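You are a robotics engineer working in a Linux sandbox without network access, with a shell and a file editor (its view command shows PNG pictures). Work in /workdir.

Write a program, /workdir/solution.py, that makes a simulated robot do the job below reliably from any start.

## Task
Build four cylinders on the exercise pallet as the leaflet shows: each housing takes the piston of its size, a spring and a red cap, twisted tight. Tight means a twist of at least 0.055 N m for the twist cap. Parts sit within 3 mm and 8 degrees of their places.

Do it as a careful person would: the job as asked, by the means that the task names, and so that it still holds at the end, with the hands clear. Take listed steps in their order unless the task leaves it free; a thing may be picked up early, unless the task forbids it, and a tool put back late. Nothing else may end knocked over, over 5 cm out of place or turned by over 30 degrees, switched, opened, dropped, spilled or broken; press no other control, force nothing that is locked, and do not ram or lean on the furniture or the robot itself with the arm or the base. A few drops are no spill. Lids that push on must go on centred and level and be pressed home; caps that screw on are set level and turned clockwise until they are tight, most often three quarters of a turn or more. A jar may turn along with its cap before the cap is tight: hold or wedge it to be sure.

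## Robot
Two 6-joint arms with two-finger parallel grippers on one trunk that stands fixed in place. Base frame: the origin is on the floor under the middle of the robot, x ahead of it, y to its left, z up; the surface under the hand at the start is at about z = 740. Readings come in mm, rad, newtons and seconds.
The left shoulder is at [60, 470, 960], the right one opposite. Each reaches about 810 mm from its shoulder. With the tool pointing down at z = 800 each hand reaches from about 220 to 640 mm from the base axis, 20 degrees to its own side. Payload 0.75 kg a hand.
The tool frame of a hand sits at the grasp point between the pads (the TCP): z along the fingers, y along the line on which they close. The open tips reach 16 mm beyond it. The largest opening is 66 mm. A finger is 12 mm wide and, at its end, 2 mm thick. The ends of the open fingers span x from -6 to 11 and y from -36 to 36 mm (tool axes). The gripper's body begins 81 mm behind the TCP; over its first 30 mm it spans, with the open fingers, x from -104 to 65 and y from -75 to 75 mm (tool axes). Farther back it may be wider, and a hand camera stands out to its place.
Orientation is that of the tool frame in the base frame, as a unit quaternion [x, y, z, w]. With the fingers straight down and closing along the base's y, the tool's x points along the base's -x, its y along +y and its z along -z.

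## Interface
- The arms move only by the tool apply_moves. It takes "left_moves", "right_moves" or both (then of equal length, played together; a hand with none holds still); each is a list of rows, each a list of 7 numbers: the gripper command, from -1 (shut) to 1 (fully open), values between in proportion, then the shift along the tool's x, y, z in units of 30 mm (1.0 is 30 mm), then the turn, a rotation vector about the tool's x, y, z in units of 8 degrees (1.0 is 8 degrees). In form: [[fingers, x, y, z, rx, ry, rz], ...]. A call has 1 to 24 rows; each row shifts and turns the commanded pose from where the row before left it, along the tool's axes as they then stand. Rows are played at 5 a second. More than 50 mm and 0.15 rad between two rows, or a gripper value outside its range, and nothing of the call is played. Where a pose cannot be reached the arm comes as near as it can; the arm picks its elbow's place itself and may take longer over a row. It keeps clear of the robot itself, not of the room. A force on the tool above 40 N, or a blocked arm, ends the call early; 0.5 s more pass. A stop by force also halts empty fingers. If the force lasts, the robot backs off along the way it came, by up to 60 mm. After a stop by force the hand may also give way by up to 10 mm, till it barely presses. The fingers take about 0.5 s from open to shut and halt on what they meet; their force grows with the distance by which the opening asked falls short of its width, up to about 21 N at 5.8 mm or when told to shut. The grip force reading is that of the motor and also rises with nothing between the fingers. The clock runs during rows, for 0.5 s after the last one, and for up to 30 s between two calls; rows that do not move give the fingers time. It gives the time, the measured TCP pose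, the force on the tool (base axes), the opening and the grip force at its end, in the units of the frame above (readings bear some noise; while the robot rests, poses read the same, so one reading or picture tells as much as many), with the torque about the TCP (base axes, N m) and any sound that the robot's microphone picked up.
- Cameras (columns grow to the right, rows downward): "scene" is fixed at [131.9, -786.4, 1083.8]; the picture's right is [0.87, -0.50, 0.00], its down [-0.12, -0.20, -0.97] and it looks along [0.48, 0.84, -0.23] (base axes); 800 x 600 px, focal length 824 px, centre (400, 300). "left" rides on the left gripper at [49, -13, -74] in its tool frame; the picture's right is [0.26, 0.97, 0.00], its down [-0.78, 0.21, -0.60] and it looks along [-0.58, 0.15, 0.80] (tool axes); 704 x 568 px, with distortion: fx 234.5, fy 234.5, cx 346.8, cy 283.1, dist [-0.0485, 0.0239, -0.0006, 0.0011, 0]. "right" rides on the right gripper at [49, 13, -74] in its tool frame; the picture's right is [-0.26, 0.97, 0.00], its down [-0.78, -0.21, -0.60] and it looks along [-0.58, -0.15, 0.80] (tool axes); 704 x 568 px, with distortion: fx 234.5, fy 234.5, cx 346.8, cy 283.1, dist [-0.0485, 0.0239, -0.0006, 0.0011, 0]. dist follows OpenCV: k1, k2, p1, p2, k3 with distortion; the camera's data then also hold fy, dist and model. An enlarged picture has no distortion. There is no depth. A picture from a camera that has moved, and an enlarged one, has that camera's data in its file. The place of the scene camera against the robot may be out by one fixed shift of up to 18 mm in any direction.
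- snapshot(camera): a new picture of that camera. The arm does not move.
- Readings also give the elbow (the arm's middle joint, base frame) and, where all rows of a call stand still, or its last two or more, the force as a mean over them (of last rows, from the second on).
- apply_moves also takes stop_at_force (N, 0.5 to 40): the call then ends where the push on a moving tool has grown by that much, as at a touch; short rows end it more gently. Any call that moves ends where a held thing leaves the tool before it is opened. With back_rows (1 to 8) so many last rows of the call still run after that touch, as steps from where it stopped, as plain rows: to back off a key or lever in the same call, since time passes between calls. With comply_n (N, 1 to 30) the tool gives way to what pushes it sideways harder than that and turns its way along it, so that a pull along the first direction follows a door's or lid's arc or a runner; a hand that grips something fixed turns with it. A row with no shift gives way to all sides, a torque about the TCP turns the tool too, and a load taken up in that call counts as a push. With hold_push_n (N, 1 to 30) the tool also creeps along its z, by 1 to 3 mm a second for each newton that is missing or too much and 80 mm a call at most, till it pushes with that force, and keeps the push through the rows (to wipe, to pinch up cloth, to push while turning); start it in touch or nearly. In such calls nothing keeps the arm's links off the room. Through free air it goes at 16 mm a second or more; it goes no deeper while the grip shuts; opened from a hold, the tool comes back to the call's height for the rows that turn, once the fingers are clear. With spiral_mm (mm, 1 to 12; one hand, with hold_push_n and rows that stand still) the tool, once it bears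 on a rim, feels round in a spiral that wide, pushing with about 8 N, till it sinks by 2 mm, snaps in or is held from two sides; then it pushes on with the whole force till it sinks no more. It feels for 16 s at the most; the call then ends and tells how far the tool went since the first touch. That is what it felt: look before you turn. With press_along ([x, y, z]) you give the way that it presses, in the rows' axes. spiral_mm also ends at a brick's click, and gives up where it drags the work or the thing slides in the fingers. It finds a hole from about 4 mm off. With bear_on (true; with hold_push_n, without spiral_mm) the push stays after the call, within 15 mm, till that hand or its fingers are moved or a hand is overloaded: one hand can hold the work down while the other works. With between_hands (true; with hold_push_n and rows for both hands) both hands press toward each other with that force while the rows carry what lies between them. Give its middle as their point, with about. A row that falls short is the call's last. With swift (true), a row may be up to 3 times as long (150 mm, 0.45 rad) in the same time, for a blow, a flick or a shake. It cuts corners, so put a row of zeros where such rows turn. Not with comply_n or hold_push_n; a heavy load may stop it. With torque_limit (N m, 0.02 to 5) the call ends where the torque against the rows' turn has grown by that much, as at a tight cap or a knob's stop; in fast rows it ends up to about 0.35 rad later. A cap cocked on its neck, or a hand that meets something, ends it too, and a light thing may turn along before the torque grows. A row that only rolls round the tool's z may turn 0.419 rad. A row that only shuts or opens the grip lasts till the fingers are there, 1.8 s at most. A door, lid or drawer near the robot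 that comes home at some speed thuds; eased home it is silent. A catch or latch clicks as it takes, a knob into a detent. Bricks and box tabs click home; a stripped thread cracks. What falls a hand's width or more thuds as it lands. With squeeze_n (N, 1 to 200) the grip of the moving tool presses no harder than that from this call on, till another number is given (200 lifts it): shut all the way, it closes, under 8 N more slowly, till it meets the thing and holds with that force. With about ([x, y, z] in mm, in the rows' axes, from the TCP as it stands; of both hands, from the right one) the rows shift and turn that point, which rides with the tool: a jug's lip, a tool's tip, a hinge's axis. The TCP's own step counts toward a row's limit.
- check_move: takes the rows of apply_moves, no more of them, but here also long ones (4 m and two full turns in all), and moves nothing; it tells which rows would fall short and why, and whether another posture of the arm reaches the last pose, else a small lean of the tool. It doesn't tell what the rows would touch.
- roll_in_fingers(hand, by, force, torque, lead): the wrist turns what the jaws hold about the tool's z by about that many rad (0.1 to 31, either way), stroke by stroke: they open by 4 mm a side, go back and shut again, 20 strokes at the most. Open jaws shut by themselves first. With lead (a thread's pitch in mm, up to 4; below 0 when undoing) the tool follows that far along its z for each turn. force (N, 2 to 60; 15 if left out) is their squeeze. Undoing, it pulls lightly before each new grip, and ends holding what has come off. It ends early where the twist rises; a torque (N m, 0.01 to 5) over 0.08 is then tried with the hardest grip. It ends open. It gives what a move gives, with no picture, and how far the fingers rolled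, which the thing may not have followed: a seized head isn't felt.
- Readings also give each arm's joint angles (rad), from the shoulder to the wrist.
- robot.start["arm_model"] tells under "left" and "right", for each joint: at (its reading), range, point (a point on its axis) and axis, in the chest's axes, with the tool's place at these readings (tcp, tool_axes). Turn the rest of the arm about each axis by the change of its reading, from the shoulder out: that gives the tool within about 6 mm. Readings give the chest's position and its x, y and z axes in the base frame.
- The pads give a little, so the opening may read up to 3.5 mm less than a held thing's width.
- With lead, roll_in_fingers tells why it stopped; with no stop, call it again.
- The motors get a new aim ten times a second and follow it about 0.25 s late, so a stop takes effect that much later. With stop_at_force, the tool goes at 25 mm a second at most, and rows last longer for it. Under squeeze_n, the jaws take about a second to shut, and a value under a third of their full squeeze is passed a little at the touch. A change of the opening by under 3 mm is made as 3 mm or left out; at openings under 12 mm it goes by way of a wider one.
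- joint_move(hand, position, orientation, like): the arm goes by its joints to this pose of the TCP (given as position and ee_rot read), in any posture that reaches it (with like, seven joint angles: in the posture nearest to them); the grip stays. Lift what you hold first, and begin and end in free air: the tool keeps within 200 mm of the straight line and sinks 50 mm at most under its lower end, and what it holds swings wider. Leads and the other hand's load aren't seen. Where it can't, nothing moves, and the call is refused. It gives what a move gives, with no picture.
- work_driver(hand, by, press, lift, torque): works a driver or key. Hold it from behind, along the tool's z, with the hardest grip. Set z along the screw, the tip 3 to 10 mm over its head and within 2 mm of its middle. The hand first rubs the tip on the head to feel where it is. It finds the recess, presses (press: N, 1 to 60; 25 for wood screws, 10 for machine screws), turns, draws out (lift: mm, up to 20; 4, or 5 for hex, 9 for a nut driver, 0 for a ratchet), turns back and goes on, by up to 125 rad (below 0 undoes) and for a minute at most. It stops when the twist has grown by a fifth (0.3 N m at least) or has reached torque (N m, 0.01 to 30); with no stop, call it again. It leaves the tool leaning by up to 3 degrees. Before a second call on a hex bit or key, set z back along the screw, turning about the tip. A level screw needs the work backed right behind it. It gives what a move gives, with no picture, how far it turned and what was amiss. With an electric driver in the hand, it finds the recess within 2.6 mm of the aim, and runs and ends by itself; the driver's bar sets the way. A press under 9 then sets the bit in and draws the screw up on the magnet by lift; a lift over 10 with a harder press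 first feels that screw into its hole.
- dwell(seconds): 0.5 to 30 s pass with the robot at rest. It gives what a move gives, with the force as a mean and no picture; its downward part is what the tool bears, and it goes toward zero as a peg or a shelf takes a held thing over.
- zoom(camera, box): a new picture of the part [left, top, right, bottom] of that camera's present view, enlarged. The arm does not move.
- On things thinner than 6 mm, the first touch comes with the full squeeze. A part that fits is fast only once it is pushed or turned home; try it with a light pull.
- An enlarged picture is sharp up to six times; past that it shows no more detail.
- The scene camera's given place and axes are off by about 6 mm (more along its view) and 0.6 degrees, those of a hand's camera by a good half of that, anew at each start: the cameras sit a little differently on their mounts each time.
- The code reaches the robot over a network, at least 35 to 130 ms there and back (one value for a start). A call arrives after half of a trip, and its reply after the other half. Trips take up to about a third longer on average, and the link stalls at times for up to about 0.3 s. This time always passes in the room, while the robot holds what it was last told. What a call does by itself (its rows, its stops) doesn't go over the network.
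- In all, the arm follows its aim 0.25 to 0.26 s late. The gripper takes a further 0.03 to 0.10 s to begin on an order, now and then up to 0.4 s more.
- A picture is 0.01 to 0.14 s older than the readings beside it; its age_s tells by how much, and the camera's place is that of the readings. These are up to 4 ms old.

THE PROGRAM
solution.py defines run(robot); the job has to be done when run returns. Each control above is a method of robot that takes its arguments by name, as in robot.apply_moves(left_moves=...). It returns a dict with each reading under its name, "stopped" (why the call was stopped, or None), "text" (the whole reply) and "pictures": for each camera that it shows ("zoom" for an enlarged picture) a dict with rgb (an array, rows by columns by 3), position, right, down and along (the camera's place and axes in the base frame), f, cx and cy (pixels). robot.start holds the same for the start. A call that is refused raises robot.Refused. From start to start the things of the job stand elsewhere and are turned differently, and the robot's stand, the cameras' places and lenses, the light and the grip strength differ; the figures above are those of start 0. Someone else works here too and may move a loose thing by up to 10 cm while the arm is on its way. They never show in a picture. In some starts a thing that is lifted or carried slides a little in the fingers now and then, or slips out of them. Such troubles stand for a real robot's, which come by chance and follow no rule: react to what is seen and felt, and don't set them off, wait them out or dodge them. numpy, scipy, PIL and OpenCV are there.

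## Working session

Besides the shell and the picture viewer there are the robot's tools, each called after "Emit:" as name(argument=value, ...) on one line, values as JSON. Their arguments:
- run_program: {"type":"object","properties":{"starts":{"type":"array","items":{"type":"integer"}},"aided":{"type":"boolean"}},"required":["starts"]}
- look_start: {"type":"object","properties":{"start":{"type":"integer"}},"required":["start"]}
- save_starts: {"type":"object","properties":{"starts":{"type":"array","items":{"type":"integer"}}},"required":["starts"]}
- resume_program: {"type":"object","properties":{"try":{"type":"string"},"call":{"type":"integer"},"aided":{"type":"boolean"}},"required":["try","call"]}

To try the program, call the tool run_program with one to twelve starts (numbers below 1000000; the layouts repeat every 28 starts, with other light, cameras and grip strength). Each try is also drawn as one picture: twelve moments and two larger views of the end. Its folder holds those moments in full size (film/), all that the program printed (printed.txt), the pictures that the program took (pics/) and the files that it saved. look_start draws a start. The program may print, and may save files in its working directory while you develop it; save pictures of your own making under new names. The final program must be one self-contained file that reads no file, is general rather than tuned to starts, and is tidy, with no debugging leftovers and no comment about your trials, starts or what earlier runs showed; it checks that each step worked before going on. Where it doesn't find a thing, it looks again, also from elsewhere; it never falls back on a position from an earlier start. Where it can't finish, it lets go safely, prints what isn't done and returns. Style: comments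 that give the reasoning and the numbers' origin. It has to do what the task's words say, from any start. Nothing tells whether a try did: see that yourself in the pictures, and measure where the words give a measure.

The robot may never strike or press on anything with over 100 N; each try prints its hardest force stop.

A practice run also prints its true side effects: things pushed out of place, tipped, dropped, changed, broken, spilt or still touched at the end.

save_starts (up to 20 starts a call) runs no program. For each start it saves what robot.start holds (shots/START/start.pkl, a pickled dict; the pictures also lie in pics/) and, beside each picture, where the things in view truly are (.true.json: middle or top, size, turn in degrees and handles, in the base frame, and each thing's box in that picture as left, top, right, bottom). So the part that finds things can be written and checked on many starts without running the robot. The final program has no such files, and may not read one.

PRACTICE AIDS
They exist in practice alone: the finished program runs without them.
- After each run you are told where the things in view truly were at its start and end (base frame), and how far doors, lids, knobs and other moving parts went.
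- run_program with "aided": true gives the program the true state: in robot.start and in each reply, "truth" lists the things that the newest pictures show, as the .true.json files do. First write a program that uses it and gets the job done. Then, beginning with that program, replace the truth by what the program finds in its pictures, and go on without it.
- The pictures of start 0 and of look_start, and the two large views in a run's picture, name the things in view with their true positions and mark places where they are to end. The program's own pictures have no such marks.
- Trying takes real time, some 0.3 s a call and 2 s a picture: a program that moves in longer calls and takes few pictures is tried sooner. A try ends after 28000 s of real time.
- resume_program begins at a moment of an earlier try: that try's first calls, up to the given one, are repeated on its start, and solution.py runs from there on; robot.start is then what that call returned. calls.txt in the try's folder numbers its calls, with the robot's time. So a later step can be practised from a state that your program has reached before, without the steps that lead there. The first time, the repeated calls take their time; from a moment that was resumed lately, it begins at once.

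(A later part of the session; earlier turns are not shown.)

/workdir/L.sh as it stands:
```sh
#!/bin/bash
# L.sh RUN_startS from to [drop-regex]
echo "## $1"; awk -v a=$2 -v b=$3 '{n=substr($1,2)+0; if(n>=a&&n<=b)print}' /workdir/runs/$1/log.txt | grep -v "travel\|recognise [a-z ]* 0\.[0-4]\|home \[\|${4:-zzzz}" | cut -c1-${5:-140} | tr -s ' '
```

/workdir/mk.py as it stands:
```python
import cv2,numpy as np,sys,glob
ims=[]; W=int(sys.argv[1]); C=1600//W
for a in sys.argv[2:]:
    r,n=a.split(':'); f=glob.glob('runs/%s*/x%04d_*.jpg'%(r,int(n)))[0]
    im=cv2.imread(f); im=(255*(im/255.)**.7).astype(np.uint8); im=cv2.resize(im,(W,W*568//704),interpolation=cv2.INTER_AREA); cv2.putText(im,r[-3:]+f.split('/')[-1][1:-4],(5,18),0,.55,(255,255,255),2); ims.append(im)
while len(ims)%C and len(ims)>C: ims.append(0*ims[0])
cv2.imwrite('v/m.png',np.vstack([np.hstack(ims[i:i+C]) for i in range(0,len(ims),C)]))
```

Emit:
run_program(starts=[340,341,342,343,344,345,346,347,348,349,350,351])

```text
start 340: the program ran to its end; ended at 1056 s after 685 calls; force stops 0; side effects: none; picture: runs/066_start340/film.png
truly, at the start (base frame, mm): narrow housing middle [455.0, 279.0, 758.0], turned 122.0 degrees; narrow piston middle [508.0, 368.0, 760.0], turned -172.0 degrees; piston spring middle [498.0, -116.0, 756.0], turned 151.0 degrees; wide housing middle [628.0, 250.0, 760.0], turned 34.0 degrees; wide piston middle [530.0, 221.0, 760.0], turned -94.0 degrees; piston spring middle [495.0, -155.0, 756.0], turned 178.0 degrees; wide housing middle [459.0, 399.0, 758.0], turned -102.0 degrees; wide piston middle [571.0, 471.0, 747.0], turned -4.0 degrees; piston spring middle [434.0, -257.0, 748.0], turned -125.0 degrees; wide housing middle [609.0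, 361.0, 760.0], turned 136.0 degrees; wide piston middle [663.0, 329.0, 760.0], turned -113.0 degrees; piston spring middle [504.0, -228.0, 756.0], turned 165.0 degrees; twist cap middle [610.0, -126.0, 762.0], turned -90.0 degrees; twist cap middle [610.0, -195.0, 762.0], turned -65.0 degrees; twist cap middle [610.0, -265.0, 762.0], turned -40.0 degrees; twist cap middle [610.0, -334.0, 762.0], turned -15.0 degrees
truly, at the end (base frame, mm): narrow housing middle [575.0, 69.0, 801.0], turned -112.0 degrees; narrow piston middle [575.0, 70.0, 804.0], turned -152.0 degrees; wide housing middle [576.0, 1.0, 801.0], turned -37.0 degrees; piston spring middle [577.0, 0.0, 804.0], turned -169.0 degrees; wide housing middle [465.0, 1.0, 801.0], turned -23.0 degrees; wide piston middle [466.0, 2.0, 804.0], turned 61.0 degrees; piston spring middle [467.0, 70.0, 804.0], turned -78.0 degrees; wide housing middle [466.0, 70.0, 801.0], turned 104.0 degrees; wide piston middle [466.0, 70.0, 804.0], turned -145.0 degrees; piston spring middle [467.0, 2.0, 804.0], turned -167.0 degrees; twist cap middle [575.0, 69.0, 814.0], turned -97.0 degrees; twist cap middle [576.0, 1.0, 814.0], turned -75.0 degrees; twist cap middle [466.0, 70.0, 814.0], turned -50.0 degrees; twist cap middle [465.0, 1.0, 814.0], turned -17.0 degrees; hose plug middle [498.0, -422.0, 746.0], turned -90.0 degrees; housing board middle [565.0, 299.0, 744.0], turned -92.0 degrees
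The far left cylinder is built; its cap took 0.12 N m.
The far right cylinder is built; its cap took 0.07 N m.
The near left cylinder is built; its cap took 0.09 N m.
The near right cylinder is built; its cap took 0.11 N m.
DONE
calls 685 real 1002

start 341: the program ran to its end; ended at 1118 s after 728 calls; force stops 0; side effects: none; picture: runs/066_start341/film.png
truly, at the start (base frame, mm): narrow housing middle [472.0, 412.0, 760.0], turned -54.0 degrees; narrow piston middle [663.0, 258.0, 760.0], turned -127.0 degrees; piston spring middle [483.0, -118.0, 756.0], turned -39.0 degrees; wide housing middle [555.0, 312.0, 760.0], turned -9.0 degrees; wide piston middle [506.0, 475.0, 760.0], turned 77.0 degrees; piston spring middle [559.0, -175.0, 756.0], turned 170.0 degrees; wide housing middle [638.0, 211.0, 760.0], turned 100.0 degrees; wide piston middle [508.0, 241.0, 760.0], turned -144.0 degrees; piston spring middle [479.0, -279.0, 756.0], turned 90.0 degrees; wide housing middle [472.0, 323.0, 760.0], turned -27.0 degrees; wide piston middle [549.0, 518.0, 747.0], turned 0.0 degrees; piston spring middle [519.0, -173.0, 756.0], turned 69.0 degrees; twist cap middle [614.0, -79.0, 762.0], turned -94.0 degrees; twist cap middle [610.0, -148.0, 762.0], turned -69.0 degrees; twist cap middle [605.0, -218.0, 762.0], turned -44.0 degrees; twist cap middle [601.0, -287.0, 762.0], turned -19.0 degrees
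truly, at the end (base frame, mm): narrow housing middle [575.0, 118.0, 801.0], turned -122.0 degrees; piston spring middle [576.0, 118.0, 804.0], turned 54.0 degrees; wide housing middle [575.0, 50.0, 801.0], turned -68.0 degrees; wide piston middle [465.0, 119.0, 804.0], turned 23.0 degrees; piston spring middle [466.0, 120.0, 804.0], turned -140.0 degrees; wide housing middle [465.0, 52.0, 801.0], turned 37.0 degrees; wide housing middle [466.0, 119.0, 801.0], turned -55.0 degrees; wide piston middle [465.0, 51.0, 804.0], turned 38.0 degrees; piston spring middle [576.0, 49.0, 804.0], turned 119.0 degrees; twist cap middle [575.0, 118.0, 814.0], turned -118.0 degrees; twist cap middle [575.0, 50.0, 814.0], turned -59.0 degrees; twist cap middle [466.0, 119.0, 814.0], turned 8.0 degrees; twist cap middle [465.0, 52.0, 814.0], turned -62.0 degrees; hose plug middle [498.0, -372.0, 746.0], turned -90.0 degrees; hose plug middle [498.0, -408.0, 746.0], turned 90.0 degrees; housing board middle [565.0, 350.0, 744.0], turned -90.0 degrees
The far left cylinder is built; its cap took 0.07 N m.
The far right cylinder is built; its cap took 0.08 N m.
The near left cylinder is built; its cap took 0.08 N m.
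Not sure: the near right cap is on and was turned, but not felt to be tight.
DONE
calls 728 real 1065

start 342: the program ran to its end; ended at 1244 s after 750 calls; force stops 0; side effects: cy cap is still touched; picture: runs/066_start342/film.png
truly, at the start (base frame, mm): narrow housing middle [534.0, 274.0, 760.0], turned 76.0 degrees; narrow piston middle [458.0, 213.0, 746.0], turned -53.0 degrees; piston spring middle [666.0, -68.0, 747.0], turned -6.0 degrees; wide housing middle [549.0, 426.0, 760.0], turned 33.0 degrees; wide piston middle [456.0, 439.0, 755.0], turned -18.0 degrees; piston spring middle [663.0, -251.0, 756.0], turned 169.0 degrees; wide housing middle [632.0, 377.0, 760.0], turned 165.0 degrees; wide piston middle [597.0, 237.0, 760.0], turned 100.0 degrees; piston spring middle [442.0, -214.0, 747.0], turned 92.0 degrees; wide housing middle [640.0, 307.0, 760.0], turned -4.0 degrees; wide piston middle [483.0, 398.0, 760.0], turned 158.0 degrees; piston spring middle [448.0, -287.0, 747.0], turned 92.0 degrees; twist cap middle [610.0, -126.0, 762.0], turned -90.0 degrees; twist cap middle [610.0, -195.0, 762.0], turned -65.0 degrees; twist cap middle [610.0, -265.0, 762.0], turned -40.0 degrees; twist cap middle [610.0, -334.0, 762.0], turned -15.0 degrees
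truly, at the end (base frame, mm): narrow housing middle [575.0, 68.0, 801.0], turned 34.0 degrees; narrow piston middle [576.0, 68.0, 804.0], turned -9.0 degrees; piston spring middle [465.0, 68.0, 804.0], turned -143.0 degrees; wide housing middle [577.0, 1.0, 801.0], turned -116.0 degrees; wide piston middle [466.0, 1.0, 804.0], turned -102.0 degrees; piston spring middle [467.0, 2.0, 804.0], turned -165.0 degrees; wide housing middle [466.0, 1.0, 801.0], turned 132.0 degrees; wide piston middle [577.0, 1.0, 804.0], turned 12.0 degrees; wide housing middle [464.0, 68.0, 801.0], turned -33.0 degrees; wide piston middle [465.0, 68.0, 804.0], turned 113.0 degrees; twist cap middle [446.0, 82.0, 837.0], turned -37.0 degrees; twist cap middle [575.0, 68.0, 814.0], turned 4.0 degrees; twist cap middle [577.0, 1.0, 814.0], turned -137.0 degrees; twist cap middle [611.0, -334.0, 762.0], turned -15.0 degrees; exercise pallet middle [521.0, 34.0, 772.0], turned -90.0 degrees; pallet fixture middle [520.0, 35.0, 755.0], turned -90.0 degrees
  note("    housing", score, T[:3, 3] - floor, "n", len(view.last[0]))  # DEV
                                                          ^^^^^^^^^
AttributeError: 'View' object has no attribute 'last'

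calls 750 real 1152

start 343: the program ran to its end; ended at 331 s after 206 calls; force stops 0; side effects: none; picture: runs/066_start343/film.png
truly, at the start (base frame, mm): narrow housing middle [466.0, 450.0, 758.0], turned 1.0 degrees; narrow piston middle [691.0, 281.0, 746.0], turned 90.0 degrees; piston spring middle [565.0, -287.0, 756.0], turned 83.0 degrees; wide housing middle [637.0, 196.0, 760.0], turned 174.0 degrees; wide piston middle [602.0, 262.0, 760.0], turned -33.0 degrees; piston spring middle [495.0, -167.0, 756.0], turned -9.0 degrees; wide housing middle [619.0, 349.0, 760.0], turned -70.0 degrees; wide piston middle [435.0, 383.0, 747.0], turned -94.0 degrees; piston spring middle [518.0, -255.0, 756.0], turned 90.0 degrees; wide housing middle [457.0, 201.0, 759.0], turned 91.0 degrees; wide piston middle [476.0, 264.0, 760.0], turned 27.0 degrees; piston spring middle [465.0, -315.0, 747.0], turned -105.0 degrees; twist cap middle [624.0, -135.0, 762.0], turned -89.0 degrees; twist cap middle [625.0, -205.0, 762.0], turned -64.0 degrees; twist cap middle [626.0, -274.0, 762.0], turned -39.0 degrees; twist cap middle [628.0, -344.0, 762.0], turned -14.0 degrees
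truly, at the end (base frame, mm): narrow housing middle [466.0, 450.0, 758.0], turned 1.0 degrees; narrow piston middle [691.0, 281.0, 746.0], turned 90.0 degrees; piston spring middle [565.0, -287.0, 756.0], turned 83.0 degrees; wide housing middle [637.0, 196.0, 760.0], turned 174.0 degrees; wide piston middle [602.0, 262.0, 760.0], turned -33.0 degrees; piston spring middle [495.0, -167.0, 756.0], turned -9.0 degrees; wide housing middle [619.0, 349.0, 760.0], turned -70.0 degrees; wide piston middle [435.0, 383.0, 747.0], turned -94.0 degrees; piston spring middle [518.0, -255.0, 756.0], turned 90.0 degrees; wide housing middle [457.0, 201.0, 759.0], turned 91.0 degrees; wide piston middle [476.0, 264.0, 760.0], turned 27.0 degrees; piston spring middle [465.0, -315.0, 747.0], turned -105.0 degrees; twist cap middle [624.0, -135.0, 762.0], turned -89.0 degrees; twist cap middle [625.0, -205.0, 762.0], turned -64.0 degrees; twist cap middle [626.0, -274.0, 762.0], turned -39.0 degrees; twist cap middle [628.0, -344.0, 762.0], turned -14.0 degrees
stop
calls 206 real 578

start 344: the program ran to its end; ended at 409 s after 242 calls; force stops 0; side effects: none; picture: runs/066_start344/film.png
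truly, at the start (base frame, mm): narrow housing middle [585.0, 333.0, 760.0], turned 167.0 degrees; narrow piston middle [689.0, 360.0, 746.0], turned -80.0 degrees; piston spring middle [478.0, -383.0, 748.0], turned -130.0 degrees; wide housing middle [476.0, 242.0, 760.0], turned 32.0 degrees; wide piston middle [571.0, 401.0, 760.0], turned -169.0 degrees; piston spring middle [504.0, -195.0, 756.0], turned 150.0 degrees; wide housing middle [624.0, 436.0, 760.0], turned 168.0 degrees; wide piston middle [469.0, 307.0, 760.0], turned -62.0 degrees; piston spring middle [411.0, -263.0, 748.0], turned -122.0 degrees; wide housing middle [673.0, 197.0, 758.0], turned -104.0 degrees; wide piston middle [542.0, 227.0, 760.0], turned -80.0 degrees; piston spring middle [498.0, -320.0, 756.0], turned -49.0 degrees; twist cap middle [610.0, -126.0, 762.0], turned -90.0 degrees; twist cap middle [610.0, -195.0, 762.0], turned -65.0 degrees; twist cap middle [610.0, -265.0, 762.0], turned -40.0 degrees; twist cap middle [610.0, -334.0, 762.0], turned -15.0 degrees
truly, at the end (base frame, mm): narrow housing middle [577.0, 68.0, 801.0], turned 115.0 degrees; narrow piston middle [689.0, 360.0, 746.0], turned -80.0 degrees; piston spring middle [478.0, -383.0, 748.0], turned -130.0 degrees; wide housing middle [576.0, 0.0, 801.0], turned 141.0 degrees; wide piston middle [571.0, 401.0, 760.0], turned -169.0 degrees; piston spring middle [504.0, -195.0, 756.0], turned 150.0 degrees; wide housing middle [466.0, 68.0, 801.0], turned 124.0 degrees; wide piston middle [469.0, 307.0, 760.0], turned -62.0 degrees; piston spring middle [411.0, -263.0, 748.0], turned -122.0 degrees; wide housing middle [673.0, 197.0, 758.0], turned -104.0 degrees; piston spring middle [498.0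, -320.0, 756.0], turned -49.0 degrees; twist cap middle [610.0, -126.0, 762.0], turned -90.0 degrees; twist cap middle [610.0, -195.0, 762.0], turned -65.0 degrees; twist cap middle [610.0, -265.0, 762.0], turned -40.0 degrees; twist cap middle [610.0, -334.0, 762.0], turned -15.0 degrees; exercise pallet middle [521.0, 34.0, 772.0], turned -90.0 degrees
k(kind), pocket)
              ~~~~~~~~~^^^^^^
  File "/workdir/src/i_job.py", line 171, in seek
    raise Unfinished(f"no {kind.name} was found")
g_calibration.Unfinished: no green housing was found

calls 242 real 533

start 345: the program ran to its end; ended at 1336 s after 755 calls; force stops 0; side effects: none; picture: runs/066_start345/film.png
truly, at the start (base frame, mm): narrow housing middle [586.0, 373.0, 760.0], turned 52.0 degrees; narrow piston middle [487.0, 235.0, 760.0], turned 50.0 degrees; piston spring middle [524.0, -181.0, 756.0], turned 20.0 degrees; wide housing middle [484.0, 331.0, 760.0], turned -166.0 degrees; wide piston middle [604.0, 178.0, 760.0], turned -130.0 degrees; piston spring middle [665.0, -371.0, 756.0], turned 16.0 degrees; wide housing middle [671.0, 418.0, 759.0], turned -155.0 degrees; wide piston middle [432.0, 404.0, 747.0], turned -142.0 degrees; piston spring middle [509.0, -257.0, 756.0], turned -159.0 degrees; wide housing middle [585.0, 238.0, 760.0], turned 154.0 degrees; wide piston middle [525.0, 195.0, 760.0], turned -90.0 degrees; piston spring middle [443.0, -241.0, 748.0], turned -64.0 degrees; twist cap middle [626.0, -135.0, 762.0], turned -92.0 degrees; twist cap middle [623.0, -205.0, 762.0], turned -67.0 degrees; twist cap middle [620.0, -274.0, 762.0], turned -42.0 degrees; twist cap middle [618.0, -344.0, 762.0], turned -17.0 degrees
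truly, at the end (base frame, mm): narrow housing middle [576.0, 68.0, 801.0], turned -17.0 degrees; wide housing middle [576.0, 0.0, 801.0], turned -64.0 degrees; wide housing middle [465.0, 1.0, 801.0], turned 150.0 degrees; wide piston middle [465.0, 1.0, 804.0], turned -167.0 degrees; wide housing middle [466.0, 69.0, 801.0], turned 135.0 degrees; twist cap middle [576.0, 68.0, 814.0], turned -131.0 degrees; twist cap middle [576.0, 0.0, 814.0], turned -133.0 degrees; twist cap middle [466.0, 69.0, 814.0], turned -37.0 degrees; twist cap middle [465.0, 1.0, 814.0], turned -34.0 degrees; hose plug middle [498.0, -422.0, 746.0], turned -90.0 degrees; hose plug middle [498.0, 492.0, 746.0], turned 90.0 degrees; housing board middle [565.0, 300.0, 744.0], turned -90.0 degrees; hose plug middle [498.0, 528.0, 746.0], turned -90.0 degrees; cap board middle [578.0, -237.0, 753.0], turned -92.0 degrees; hose plug middle [498.0, 557.0, 746.0], turned 90.0 degrees; air hose middle [601.0, -440.0, 743.0]
The far left cylinder is built; its cap took 0.07 N m.
The far right cylinder is built; its cap took 0.10 N m.
The near left cylinder is built; its cap took 0.07 N m.
The near right cylinder is built; its cap took 0.08 N m.
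DONE
calls 755 real 1580

start 346: the program ran to its end; ended at 959 s after 643 calls; force stops 0; side effects: none; picture: runs/066_start346/film.png
truly, at the start (base frame, mm): narrow housing middle [665.0, 344.0, 758.0], turned -164.0 degrees; narrow piston middle [465.0, 447.0, 752.0], turned 110.0 degrees; piston spring middle [486.0, -193.0, 756.0], turned 89.0 degrees; wide housing middle [460.0, 190.0, 760.0], turned -4.0 degrees; wide piston middle [502.0, 430.0, 760.0], turned -147.0 degrees; piston spring middle [662.0, -102.0, 756.0], turned 60.0 degrees; wide housing middle [567.0, 420.0, 760.0], turned 88.0 degrees; wide piston middle [471.0, 324.0, 760.0], turned -98.0 degrees; piston spring middle [427.0, -337.0, 748.0], turned -57.0 degrees; wide housing middle [596.0, 217.0, 760.0], turned 26.0 degrees; wide piston middle [531.0, 224.0, 760.0], turned 98.0 degrees; piston spring middle [439.0, -257.0, 748.0], turned -12.0 degrees; twist cap middle [612.0, -135.0, 762.0], turned -90.0 degrees; twist cap middle [613.0, -204.0, 762.0], turned -65.0 degrees; twist cap middle [613.0, -274.0, 762.0], turned -40.0 degrees; twist cap middle [613.0, -343.0, 762.0], turned -15.0 degrees
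truly, at the end (base frame, mm): narrow housing middle [576.0, 68.0, 801.0], turned 152.0 degrees; wide housing middle [576.0, 1.0, 801.0], turned 99.0 degrees; wide piston middle [466.0, 1.0, 804.0], turned 127.0 degrees; piston spring middle [467.0, 2.0, 804.0], turned 104.0 degrees; wide housing middle [465.0, 1.0, 801.0], turned 32.0 degrees; wide piston middle [466.0, 69.0, 804.0], turned -132.0 degrees; wide housing middle [465.0, 69.0, 801.0], turned -5.0 degrees; wide piston middle [577.0, 1.0, 804.0], turned 6.0 degrees; twist cap middle [576.0, 68.0, 814.0], turned -122.0 degrees; twist cap middle [576.0, 1.0, 814.0], turned -71.0 degrees; twist cap middle [465.0, 69.0, 814.0], turned -34.0 degrees; twist cap middle [465.0, 1.0, 814.0], turned -31.0 degrees; hose plug middle [498.0, -422.0, 746.0], turned -90.0 degrees; hose plug middle [498.0, -458.0, 746.0], turned 90.0 degrees; hose plug middle [498.0, -487.0, 746.0], turned -90.0 degrees; housing board middle [555.0, 295.0, 744.0], turned -90.0 degrees
The far left cylinder is built; its cap took 0.10 N m.
The far right cylinder is built; its cap took 0.11 N m.
The near left cylinder is built; its cap took 0.10 N m.
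The near right cylinder is built; its cap took 0.13 N m.
DONE
calls 643 real 930

start 347: the program ran to its end; ended at 1131 s after 763 calls; force stops 0; side effects: none; picture: runs/066_start347/film.png
truly, at the start (base frame, mm): narrow housing middle [676.0, 430.0, 758.0], turned 180.0 degrees; narrow piston middle [438.0, 276.0, 746.0], turned 123.0 degrees; piston spring middle [540.0, -290.0, 756.0], turned 137.0 degrees; wide housing middle [460.0, 219.0, 759.0], turned 76.0 degrees; wide piston middle [627.0, 186.0, 760.0], turned 122.0 degrees; piston spring middle [535.0, -229.0, 756.0], turned 6.0 degrees; wide housing middle [634.0, 365.0, 760.0], turned 84.0 degrees; wide piston middle [524.0, 284.0, 760.0], turned 151.0 degrees; piston spring middle [416.0, -288.0, 748.0], turned -61.0 degrees; wide housing middle [623.0, 276.0, 760.0], turned -3.0 degrees; wide piston middle [524.0, 326.0, 760.0], turned 113.0 degrees; piston spring middle [478.0, -207.0, 756.0], turned 24.0 degrees; twist cap middle [610.0, -126.0, 762.0], turned -90.0 degrees; twist cap middle [610.0, -195.0, 762.0], turned -65.0 degrees; twist cap middle [610.0, -265.0, 762.0], turned -40.0 degrees; twist cap middle [610.0, -334.0, 762.0], turned -15.0 degrees
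truly, at the end (base frame, mm): narrow housing middle [575.0, 68.0, 801.0], turned 140.0 degrees; narrow piston middle [575.0, 68.0, 804.0], turned 115.0 degrees; wide housing middle [576.0, 0.0, 801.0], turned 176.0 degrees; wide piston middle [466.0, 69.0, 804.0], turned 103.0 degrees; wide housing middle [466.0, 1.0, 801.0], turned 44.0 degrees; wide piston middle [576.0, 0.0, 804.0], turned 19.0 degrees; wide housing middle [466.0, 69.0, 801.0], turned -38.0 degrees; wide piston middle [466.0, 1.0, 804.0], turned 93.0 degrees; twist cap middle [575.0, 68.0, 814.0], turned -66.0 degrees; twist cap middle [576.0, 0.0, 814.0], turned -161.0 degrees; twist cap middle [466.0, 69.0, 814.0], turned -73.0 degrees; twist cap middle [466.0, 1.0, 814.0], turned -45.0 degrees; hose plug middle [498.0, -422.0, 746.0], turned -90.0 degrees; housing board middle [565.0, 300.0, 744.0], turned -90.0 degrees; hose plug middle [498.0, 492.0, 746.0], turned 90.0 degrees; cap board middle [567.0, -229.0, 753.0], turned -90.0 degrees
The far left cylinder is built; its cap took 0.13 N m.
Not sure: the far right cap is on and was turned, but not felt to be tight.
The near left cylinder is built; its cap took 0.07 N m.
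The near right cylinder is built; its cap took 0.15 N m.
DONE
calls 763 real 1094

start 348: the program ran to its end; ended at 548 s after 318 calls; force stops 0; side effects: none; picture: runs/066_start348/film.png
truly, at the start (base frame, mm): narrow housing middle [471.0, 285.0, 760.0], turned 147.0 degrees; narrow piston middle [677.0, 161.0, 746.0], turned 117.0 degrees; piston spring middle [670.0, -173.0, 756.0], turned -35.0 degrees; wide housing middle [638.0, 411.0, 760.0], turned 146.0 degrees; wide piston middle [477.0, 227.0, 760.0], turned 90.0 degrees; piston spring middle [562.0, -393.0, 747.0], turned 1.0 degrees; wide housing middle [544.0, 395.0, 760.0], turned -60.0 degrees; wide piston middle [469.0, 377.0, 760.0], turned -80.0 degrees; piston spring middle [456.0, -226.0, 748.0], turned -31.0 degrees; wide housing middle [579.0, 259.0, 760.0], turned 131.0 degrees; wide piston middle [623.0, 315.0, 760.0], turned -92.0 degrees; piston spring middle [530.0, -214.0, 756.0], turned -113.0 degrees; twist cap middle [617.0, -134.0, 762.0], turned -91.0 degrees; twist cap middle [615.0, -204.0, 762.0], turned -66.0 degrees; twist cap middle [614.0, -273.0, 762.0], turned -41.0 degrees; twist cap middle [612.0, -343.0, 762.0], turned -16.0 degrees
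truly, at the end (base frame, mm): narrow housing middle [570.0, 50.0, 805.0], turned -100.0 degrees; narrow piston middle [694.0, 124.0, 746.0], turned 159.0 degrees; piston spring middle [670.0, -173.0, 756.0], turned -35.0 degrees; wide housing middle [575.0, 0.0, 801.0], turned 59.0 degrees; wide piston middle [477.0, 227.0, 760.0], turned 90.0 degrees; piston spring middle [562.0, -393.0, 747.0], turned 1.0 degrees; wide housing middle [464.0, 1.0, 801.0], turned -95.0 degrees; piston spring middle [456.0, -226.0, 748.0], turned -31.0 degrees; wide housing middle [465.0, 68.0, 801.0], turned 116.0 degrees; wide piston middle [623.0, 315.0, 760.0], turned -92.0 degrees; piston spring middle [530.0, -214.0, 756.0], turned -113.0 degrees; twist cap middle [617.0, -134.0, 762.0], turned -91.0 degrees; twist cap middle [615.0, -204.0, 762.0], turned -66.0 degrees; twist cap middle [614.0, -273.0, 762.0], turned -41.0 degrees; twist cap middle [612.0, -343.0, 762.0], turned -16.0 degrees; hose plug middle [498.0, -422.0, 746.0], turned -90.0 degrees
stop
calls 318 real 686

start 349: the program ran to its end; ended at 1172 s after 783 calls; force stops 0; side effects: none; picture: runs/066_start349/film.png
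truly, at the start (base frame, mm): narrow housing middle [459.0, 401.0, 759.0], turned 164.0 degrees; narrow piston middle [548.0, 295.0, 760.0], turned 121.0 degrees; piston spring middle [544.0, -328.0, 756.0], turned -101.0 degrees; wide housing middle [470.0, 289.0, 760.0], turned 165.0 degrees; wide piston middle [522.0, 370.0, 760.0], turned -130.0 degrees; piston spring middle [663.0, -152.0, 756.0], turned -155.0 degrees; wide housing middle [617.0, 433.0, 760.0], turned 94.0 degrees; wide piston middle [511.0, 234.0, 760.0], turned -169.0 degrees; piston spring middle [470.0, -308.0, 756.0], turned -164.0 degrees; wide housing middle [593.0, 204.0, 760.0], turned 173.0 degrees; wide piston middle [434.0, 238.0, 747.0], turned 96.0 degrees; piston spring middle [470.0, -244.0, 756.0], turned 142.0 degrees; twist cap middle [610.0, -131.0, 762.0], turned -89.0 degrees; twist cap middle [611.0, -200.0, 762.0], turned -64.0 degrees; twist cap middle [612.0, -270.0, 762.0], turned -39.0 degrees; twist cap middle [612.0, -340.0, 762.0], turned -14.0 degrees
truly, at the end (base frame, mm): narrow housing middle [576.0, 68.0, 801.0], turned -121.0 degrees; narrow piston middle [576.0, 68.0, 804.0], turned 117.0 degrees; wide housing middle [575.0, 0.0, 801.0], turned -108.0 degrees; wide piston middle [466.0, 2.0, 804.0], turned 170.0 degrees; wide housing middle [465.0, 2.0, 801.0], turned 41.0 degrees; wide housing middle [466.0, 69.0, 801.0], turned 155.0 degrees; twist cap middle [576.0, 68.0, 814.0], turned -129.0 degrees; twist cap middle [575.0, 0.0, 814.0], turned -115.0 degrees; twist cap middle [466.0, 69.0, 814.0], turned -30.0 degrees; twist cap middle [465.0, 2.0, 814.0], turned -27.0 degrees; hose plug middle [498.0, -422.0, 746.0], turned -90.0 degrees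; housing board middle [565.0, 300.0, 744.0], turned -90.0 degrees; hose plug middle [498.0, 492.0, 746.0], turned 90.0 degrees; cap board middle [567.0, -235.0, 753.0], turned -89.0 degrees; hose plug middle [498.0, 528.0, 746.0], turned -90.0 degrees; hose plug middle [498.0, 557.0, 746.0], turned 90.0 degrees
The far left cylinder is built; its cap took 0.08 N m.
Not sure: the far right cap is on and was turned, but not felt to be tight.
The near left cylinder is built; its cap took 0.08 N m.
The near right cylinder is built; its cap took 0.14 N m.
DONE
calls 783 real 1168

start 350: the program ran to its end; ended at 1229 s after 773 calls; force stops 0; side effects: none; picture: runs/066_start350/film.png
truly, at the start (base frame, mm): narrow housing middle [454.0, 283.0, 758.0], turned -128.0 degrees; narrow piston middle [479.0, 352.0, 760.0], turned -155.0 degrees; piston spring middle [536.0, -167.0, 756.0], turned 127.0 degrees; wide housing middle [480.0, 410.0, 760.0], turned -139.0 degrees; wide piston middle [699.0, 332.0, 747.0], turned -109.0 degrees; piston spring middle [656.0, -375.0, 756.0], turned 88.0 degrees; wide housing middle [557.0, 407.0, 760.0], turned -28.0 degrees; wide piston middle [611.0, 212.0, 760.0], turned -62.0 degrees; piston spring middle [492.0, -226.0, 756.0], turned 18.0 degrees; wide housing middle [606.0, 307.0, 760.0], turned 104.0 degrees; wide piston middle [641.0, 422.0, 760.0], turned -168.0 degrees; piston spring middle [462.0, -308.0, 756.0], turned -162.0 degrees; twist cap middle [606.0, -143.0, 762.0], turned -90.0 degrees; twist cap middle [606.0, -213.0, 762.0], turned -65.0 degrees; twist cap middle [606.0, -283.0, 762.0], turned -40.0 degrees; twist cap middle [606.0, -352.0, 762.0], turned -15.0 degrees
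truly, at the end (base frame, mm): narrow housing middle [576.0, 68.0, 801.0], turned -148.0 degrees; wide housing middle [576.0, 1.0, 801.0], turned -35.0 degrees; wide housing middle [465.0, 1.0, 801.0], turned -69.0 degrees; wide housing middle [466.0, 69.0, 801.0], turned 76.0 degrees; wide piston middle [465.0, 1.0, 804.0], turned 149.0 degrees; twist cap middle [576.0, 68.0, 814.0], turned -74.0 degrees; twist cap middle [576.0, 1.0, 814.0], turned -46.0 degrees; twist cap middle [466.0, 69.0, 814.0], turned -36.0 degrees; twist cap middle [465.0, 1.0, 814.0], turned -32.0 degrees; hose plug middle [498.0, -422.0, 746.0], turned -90.0 degrees; hose plug middle [498.0, 492.0, 746.0], turned 90.0 degrees; housing board middle [567.0, 309.0, 744.0], turned -92.0 degrees; cap board middle [563.0, -246.0, 753.0], turned -90.0 degrees; hose plug middle [498.0, 528.0, 746.0], turned -90.0 degrees; hose plug middle [498.0, 557.0, 746.0], turned 90.0 degrees; air hose middle [601.0, -440.0, 743.0]
The far left cylinder is built; its cap took 0.08 N m.
The far right cylinder is built; its cap took 0.09 N m.
The near left cylinder is built; its cap took 0.09 N m.
The near right cylinder is built; its cap took 0.10 N m.
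DONE
calls 773 real 1157

start 351: the program ran to its end; ended at 1191 s after 773 calls; force stops 0; side effects: none; picture: runs/066_start351/film.png
truly, at the start (base frame, mm): narrow housing middle [640.0, 268.0, 760.0], turned 87.0 degrees; narrow piston middle [553.0, 278.0, 760.0], turned -25.0 degrees; piston spring middle [463.0, -393.0, 747.0], turned 175.0 degrees; wide housing middle [460.0, 388.0, 759.0], turned 180.0 degrees; wide piston middle [434.0, 433.0, 747.0], turned 109.0 degrees; piston spring middle [552.0, -350.0, 756.0], turned 163.0 degrees; wide housing middle [608.0, 344.0, 760.0], turned 4.0 degrees; piston spring middle [466.0, -292.0, 756.0], turned -150.0 degrees; wide housing middle [533.0, 222.0, 760.0], turned 15.0 degrees; wide piston middle [482.0, 198.0, 760.0], turned 84.0 degrees; piston spring middle [519.0, -282.0, 756.0], turned -142.0 degrees; twist cap middle [604.0, -123.0, 762.0], turned -89.0 degrees; twist cap middle [605.0, -193.0, 762.0], turned -64.0 degrees; twist cap middle [606.0, -262.0, 762.0], turned -39.0 degrees; twist cap middle [608.0, -332.0, 762.0], turned -14.0 degrees; exercise pallet middle [520.0, 35.0, 772.0], turned -90.0 degrees
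truly, at the end (base frame, mm): narrow housing middle [576.0, 68.0, 801.0], turned 60.0 degrees; wide housing middle [576.0, 0.0, 801.0], turned 36.0 degrees; wide piston middle [466.0, 2.0, 804.0], turned -119.0 degrees; wide housing middle [465.0, 1.0, 801.0], turned -50.0 degrees; wide piston middle [465.0, 70.0, 804.0], turned 55.0 degrees; wide housing middle [466.0, 69.0, 801.0], turned -18.0 degrees; wide piston middle [577.0, 0.0, 804.0], turned 11.0 degrees; twist cap middle [466.0, 69.0, 814.0], turned -130.0 degrees; twist cap middle [576.0, 0.0, 814.0], turned -128.0 degrees; twist cap middle [576.0, 68.0, 814.0], turned -39.0 degrees; twist cap middle [465.0, 1.0, 814.0], turned -32.0 degrees; hose plug middle [498.0, -422.0, 746.0], turned -90.0 degrees; hose plug middle [498.0, -458.0, 746.0], turned 90.0 degrees; hose plug middle [498.0, -487.0, 746.0], turned -90.0 degrees; hose plug middle [498.0, 492.0, 746.0], turned 90.0 degrees; housing board middle [566.0, 300.0, 744.0], turned -90.0 degrees
The far left cylinder is built; its cap took 0.10 N m.
The far right cylinder is built; its cap took 0.07 N m.
The near left cylinder is built; its cap took 0.08 N m.
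The near right cylinder is built; its cap took 0.09 N m.
DONE
calls 773 real 1178
```

```bash
cd /workdir && head -c 2600 runs/066_start343/log.txt | grep -v travel | cut -c1-170; echo ...; grep "recognise silver" runs/066_start343/log.txt | cut -c1-130 | sort -k5 -r | head -8; echo; ./L.sh 066_start344 128 175 | head -20; grep "recognise green" runs/066_start344/log.txt | cut -c1-130 | tail -12
```

```text
#4 fingers right 0.77 [ 0.9  1.3 -3.8]
#6 fingers right 0.67 [ 0.9  1.3 -4.2]
#11 fingers left 0.84 [ 1.1 -2.7 -4.9]
#13 fingers left 0.79 [ 1.8 -2.9 -6.5]
#16 pallet 0.81 [520.4  24.3 789.2] [-1.8  2.1  0.2]
#18 pallet right 0.89 [531.1  34.3 792.6] [-0.3  0.2  0.4]
#20 pallet right 0.85 [531.4  37.4 792.9] [ 0.  -0.1  1.4]
#22 pallet right 0.83 [531.5  35.9 792.8] [-0.7 -0.   1. ]
#24 pallet right 0.86 [530.8  35.6 792.4] [ 0.2 -0.3  0.4]
#27 pallet 0.85 [512.5  31.  796.2] [-3.1  3.3  0.9]
#29 pallet left 0.86 [525.2  40.3 793.6] [-0.3 -0.2  0.7]
#31 pallet left 0.87 [525.2  41.4 793.1] [0.  0.4 0.6]
#33 pallet left 0.89 [525.3  41.7 791.4] [0.1 0.  0.5]
#35 pallet left 0.88 [525.6  38.7 793.9] [-0.2  0.1  0.5]
#35 calibrated 0.37 [525.3  42.1 792.7] 0.59 [array([ 0.7,  0.4, -0.4, -0.3, -2.7,  0.4,  0. , -0. ,  0. ]), array([-0.7,  0.4, -0.3,  4.3,  0. , -0.3, -0.2, -0.3, -0. ])
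#35 ===== 0 far left t 67 real 91
#38   recognise green housing 0.80 [461.5 207.8 758.6] tilt 19.62 low 740.15 out True
#39   recognise blue piston 0.80 [479.3 271.1 761.5] tilt 0.45 low 749.19 out True
#42   recognise green housing 0.75 [620.4 358.4 760.1] tilt 0.08 low 747.58 out True
#43   recognise yellow housing 0.88 [639.9 205.7 759.5] tilt 0.22 low 746.93 out True
#44   recognise blue piston 0.80 [603.1 271.6 761. ] tilt 0.22 low 748.79 out True
#45   recognise brass piston 0.82 [691.4 291.4 747.2] tilt 101.00 low 740.74 out True
#48   recognise silver housing 0.82 [467.5 457.2 758. ] tilt 17.72 low 740.02 out True
#49   recognise blue piston 0.69 [437.2 390.8 746.4] tilt 105.45 low 739.03 out True
#52   recognise silver housing 0.79 [467.2 457.4 757.7] tilt 17.82 low 739.67 out False
#53   recognise black spring 0.23 [520.2 509.4 691.5] tilt 15.82 low 681.17 out True
#53   GONE silver housing [467.5 457.2 758. ]
#56   recognise silver housing 0.25 [461.9 406.3 759.3] tilt 63.86 low 735.96 out False
#59   recognise silver housing 0.84 [466.6 457.1 757.7] tilt 17.73 low 739.72 out True
...
#161   recognise silver housing 0.84 [467.  457.4 757.6] tilt 17.67 low 739.64 out True
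#67   recognise silver housing 0.84 [466.9 457.1 757.6] tilt 17.68 low 739.64 out True
#59   recognise silver housing 0.84 [466.6 457.1 757.7] tilt 17.73 low 739.72 out True
#169   recognise silver housing 0.83 [466.8 457.4 757.6] tilt 17.72 low 739.59 out True
#48   recognise silver housing 0.82 [467.5 457.2 758. ] tilt 17.72 low 740.02 out True
#70   recognise silver housing 0.81 [467.1 457.2 757.7] tilt 17.88 low 739.61 out False
#62   recognise silver housing 0.81 [466.7 457.4 757.6] tilt 17.81 low 739.57 out False
#164   recognise silver housing 0.80 [467.1 457.4 757.8] tilt 17.83 low 739.77 out False

## 066_start344
#135 recognise black spring 0.89 [ 510.8 -191.7 755.4] tilt 0.47 low 746.67 out True
#138 recognise red cap 0.86 [ 615.5 -121.7 762.1] tilt 0.21 low 758.09 out True
#139 recognise red cap 0.82 [ 616. -191.6 762.3] tilt 1.15 low 758.03 out True
#140 recognise red cap 0.81 [ 616.6 -261.4 762.6] tilt 1.02 low 758.30 out True
#143 recognise black spring 0.91 [ 505.2 -317. 756.6] tilt 0.12 low 747.91 out True
#144 recognise black spring 0.84 [ 485.7 -380.7 748. ] tilt 0.45 low 739.23 out True
#147 recognise red cap 0.84 [ 617.3 -330.9 762.3] tilt 2.40 low 757.66 out True
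#44   recognise green housing 0.72 [625.1 440.4 761.7] tilt 0.21 low 749.10 out True
#101   recognise green housing 0.71 [625.8 440.1 762.5] tilt 0.16 low 749.92 out True
```

```bash
cd /workdir && grep -n "recognise\|travel" runs/066_start344/log.txt | sed -n 1,14p | cut -c1-130;  ./L.sh 066_start344 100 134 'lower' | tail -22; ls runs/066_start344 | grep scan | head -8 | tr '\n' ' '; python3 mk.py 400 066_start343:48 066_start343:52 066_start343:70 066_start343:164 066_start344:37 066_start344:41 066_start344:130 066_start344:133 2>&1 | tail -1
```

```text
17:#35   travel left [470.1 274.3 901.1] lift 0 rows 13 q [-0.5  0.3  1.7  0.   1.  -0.1]
18:#38   recognise yellow housing 0.80 [478.8 245.3 761.7] tilt 0.35 low 749.05 out True
19:#39   recognise silver housing 0.79 [587.  337.2 762.1] tilt 0.19 low 749.54 out True
20:#40   recognise blue piston 0.61 [471.4 309.8 762.3] tilt 0.49 low 749.98 out True
21:#41   recognise blue piston 0.79 [546.5 230.4 759.5] tilt 0.31 low 747.26 out True
22:#41   travel left [581.1 352.5 901.1] lift 0 rows 6 q [-0.2  0.6  1.3  0.   1.2 -0.1]
23:#44   recognise green housing 0.72 [625.1 440.4 761.7] tilt 0.21 low 749.10 out True
24:#45   recognise silver housing 0.72 [586.7 336.8 762.7] tilt 0.19 low 750.09 out True
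25:#46   recognise blue piston 0.62 [571.6 404.5 761.9] tilt 0.25 low 749.62 out True
26:#47   recognise brass piston 0.70 [691.7 365.1 744.4] tilt 98.02 low 737.84 out True
28:#47   travel left [565.3 331.1 803.4] lift 0 rows 11 q [-0.4  0.5  1.7  0.7  0.5 -1.2]
33:#54   travel left [567.9  76.5 831.9] lift 0.05 rows 13 q [-0.7  0.8  1.   0.   0.8 -0.1]
49:#70   travel left [476.8 261.6 901.1] lift 0 rows 9 q [-0.5  0.3  1.6  0.   1.  -0.1]
50:#73   recognise yellow housing 0.79 [479.  245.2 761.8] tilt 0.38 low 749.18 out True
## 066_start344
#101 recognise green housing 0.71 [625.8 440.1 762.5] tilt 0.16 low 749.92 out True
#103 grasp left cost 0.15 lean 20.00 pitch 20.00 way [ 0.6 0.2 -1. ] span 40 open 56
#105 watch green housing 0.72 moved [-0.4 0.3 -0.1] tilt 0.14 low 749.84
#108 watch green housing 0.74 moved [-0.2 -0.1 0.6] tilt 0.15 low 750.39
#109 shut miss [ 0.7 0.2 -0.9] w 38.70
#112 held 0.76 slid [-1.1 -0.1 0.6] swung 0.37 pitch 19.84 w 38.70 y -0.12
#119 held 0.69 slid [ 0. -0. -0.] swung 0.03 pitch 19.85 w 38.70 y -0.13
#119 down [1.5 0.8 2. ] spare 0.97 tilt [ 3.6 -0.6]
#122 seated? green housing True 0.68 [ 1.6 -1.1 0.4] tilt 0.25
#122 ===== 0 near right t 204 real 263
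x0037_scan.jpg x0037_scan.npz x0043_scan.jpg x0043_scan.npz x0072_scan.jpg x0072_scan.npz x0100_scan.jpg x0100_scan.npz IndexError: list index out of range
```

```bash
cd /workdir && ls runs/066_start344 | grep "scan.jpg" | tr '\n' ' ' | cut -c1-400; python3 mk.py 400 066_start343:48 066_start343:52 066_start343:70 066_start343:164 066_start344:37 066_start344:43 066_start344:124 066_start344:127 2>&1 | tail -1
```

```text
x0037_scan.jpg x0043_scan.jpg x0072_scan.jpg x0100_scan.jpg x0124_scan.jpg x0126_scan.jpg x0128_scan.jpg x0130_scan.jpg x0134_scan.jpg x0137_scan.jpg x0142_scan.jpg x0146_scan.jpg x0151_scan.jpg x0156_scan.jpg x0161_scan.jpg x0166_scan.jpg x0170_scan.jpg x0173_scan.jpg x0176_scan.jpg x0179_scan.jpg x0182_scan.jpg x0185_scan.jpg x0187_scan.jpg x0189_scan.jpg x0191_scan.jpg x0193_scan.jpg x0197_scan
IndexError: list index out of range
```

View /workdir/v/m.png

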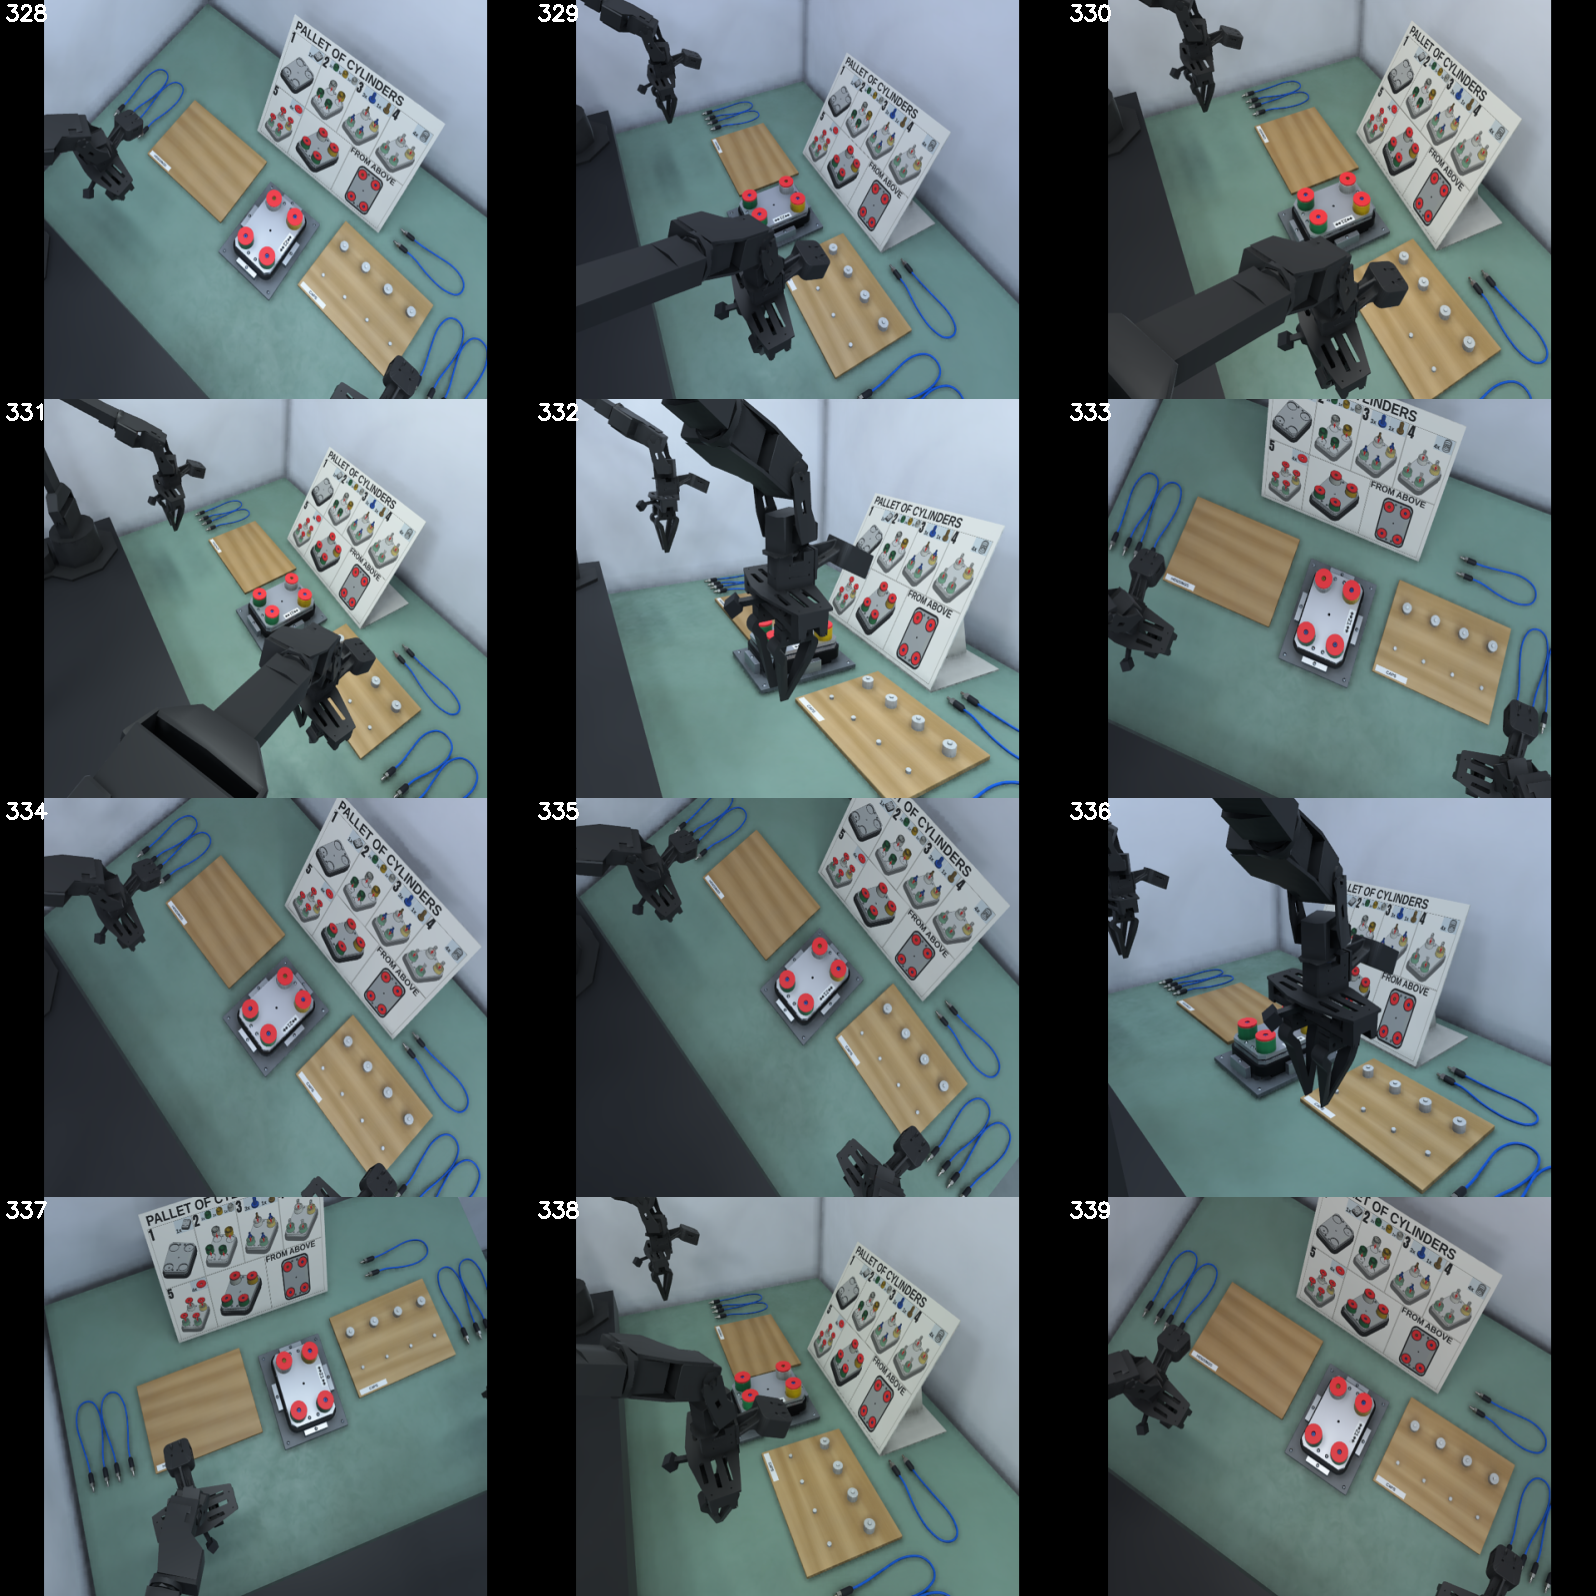

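```bash
cd /workdir && python3 mk.py 400 066_start343:48 066_start343:52 066_start343:70 066_start343:164 066_start344:37 066_start344:124 066_start344:126 066_start344:130 && echo ok
```

```text
ok
```

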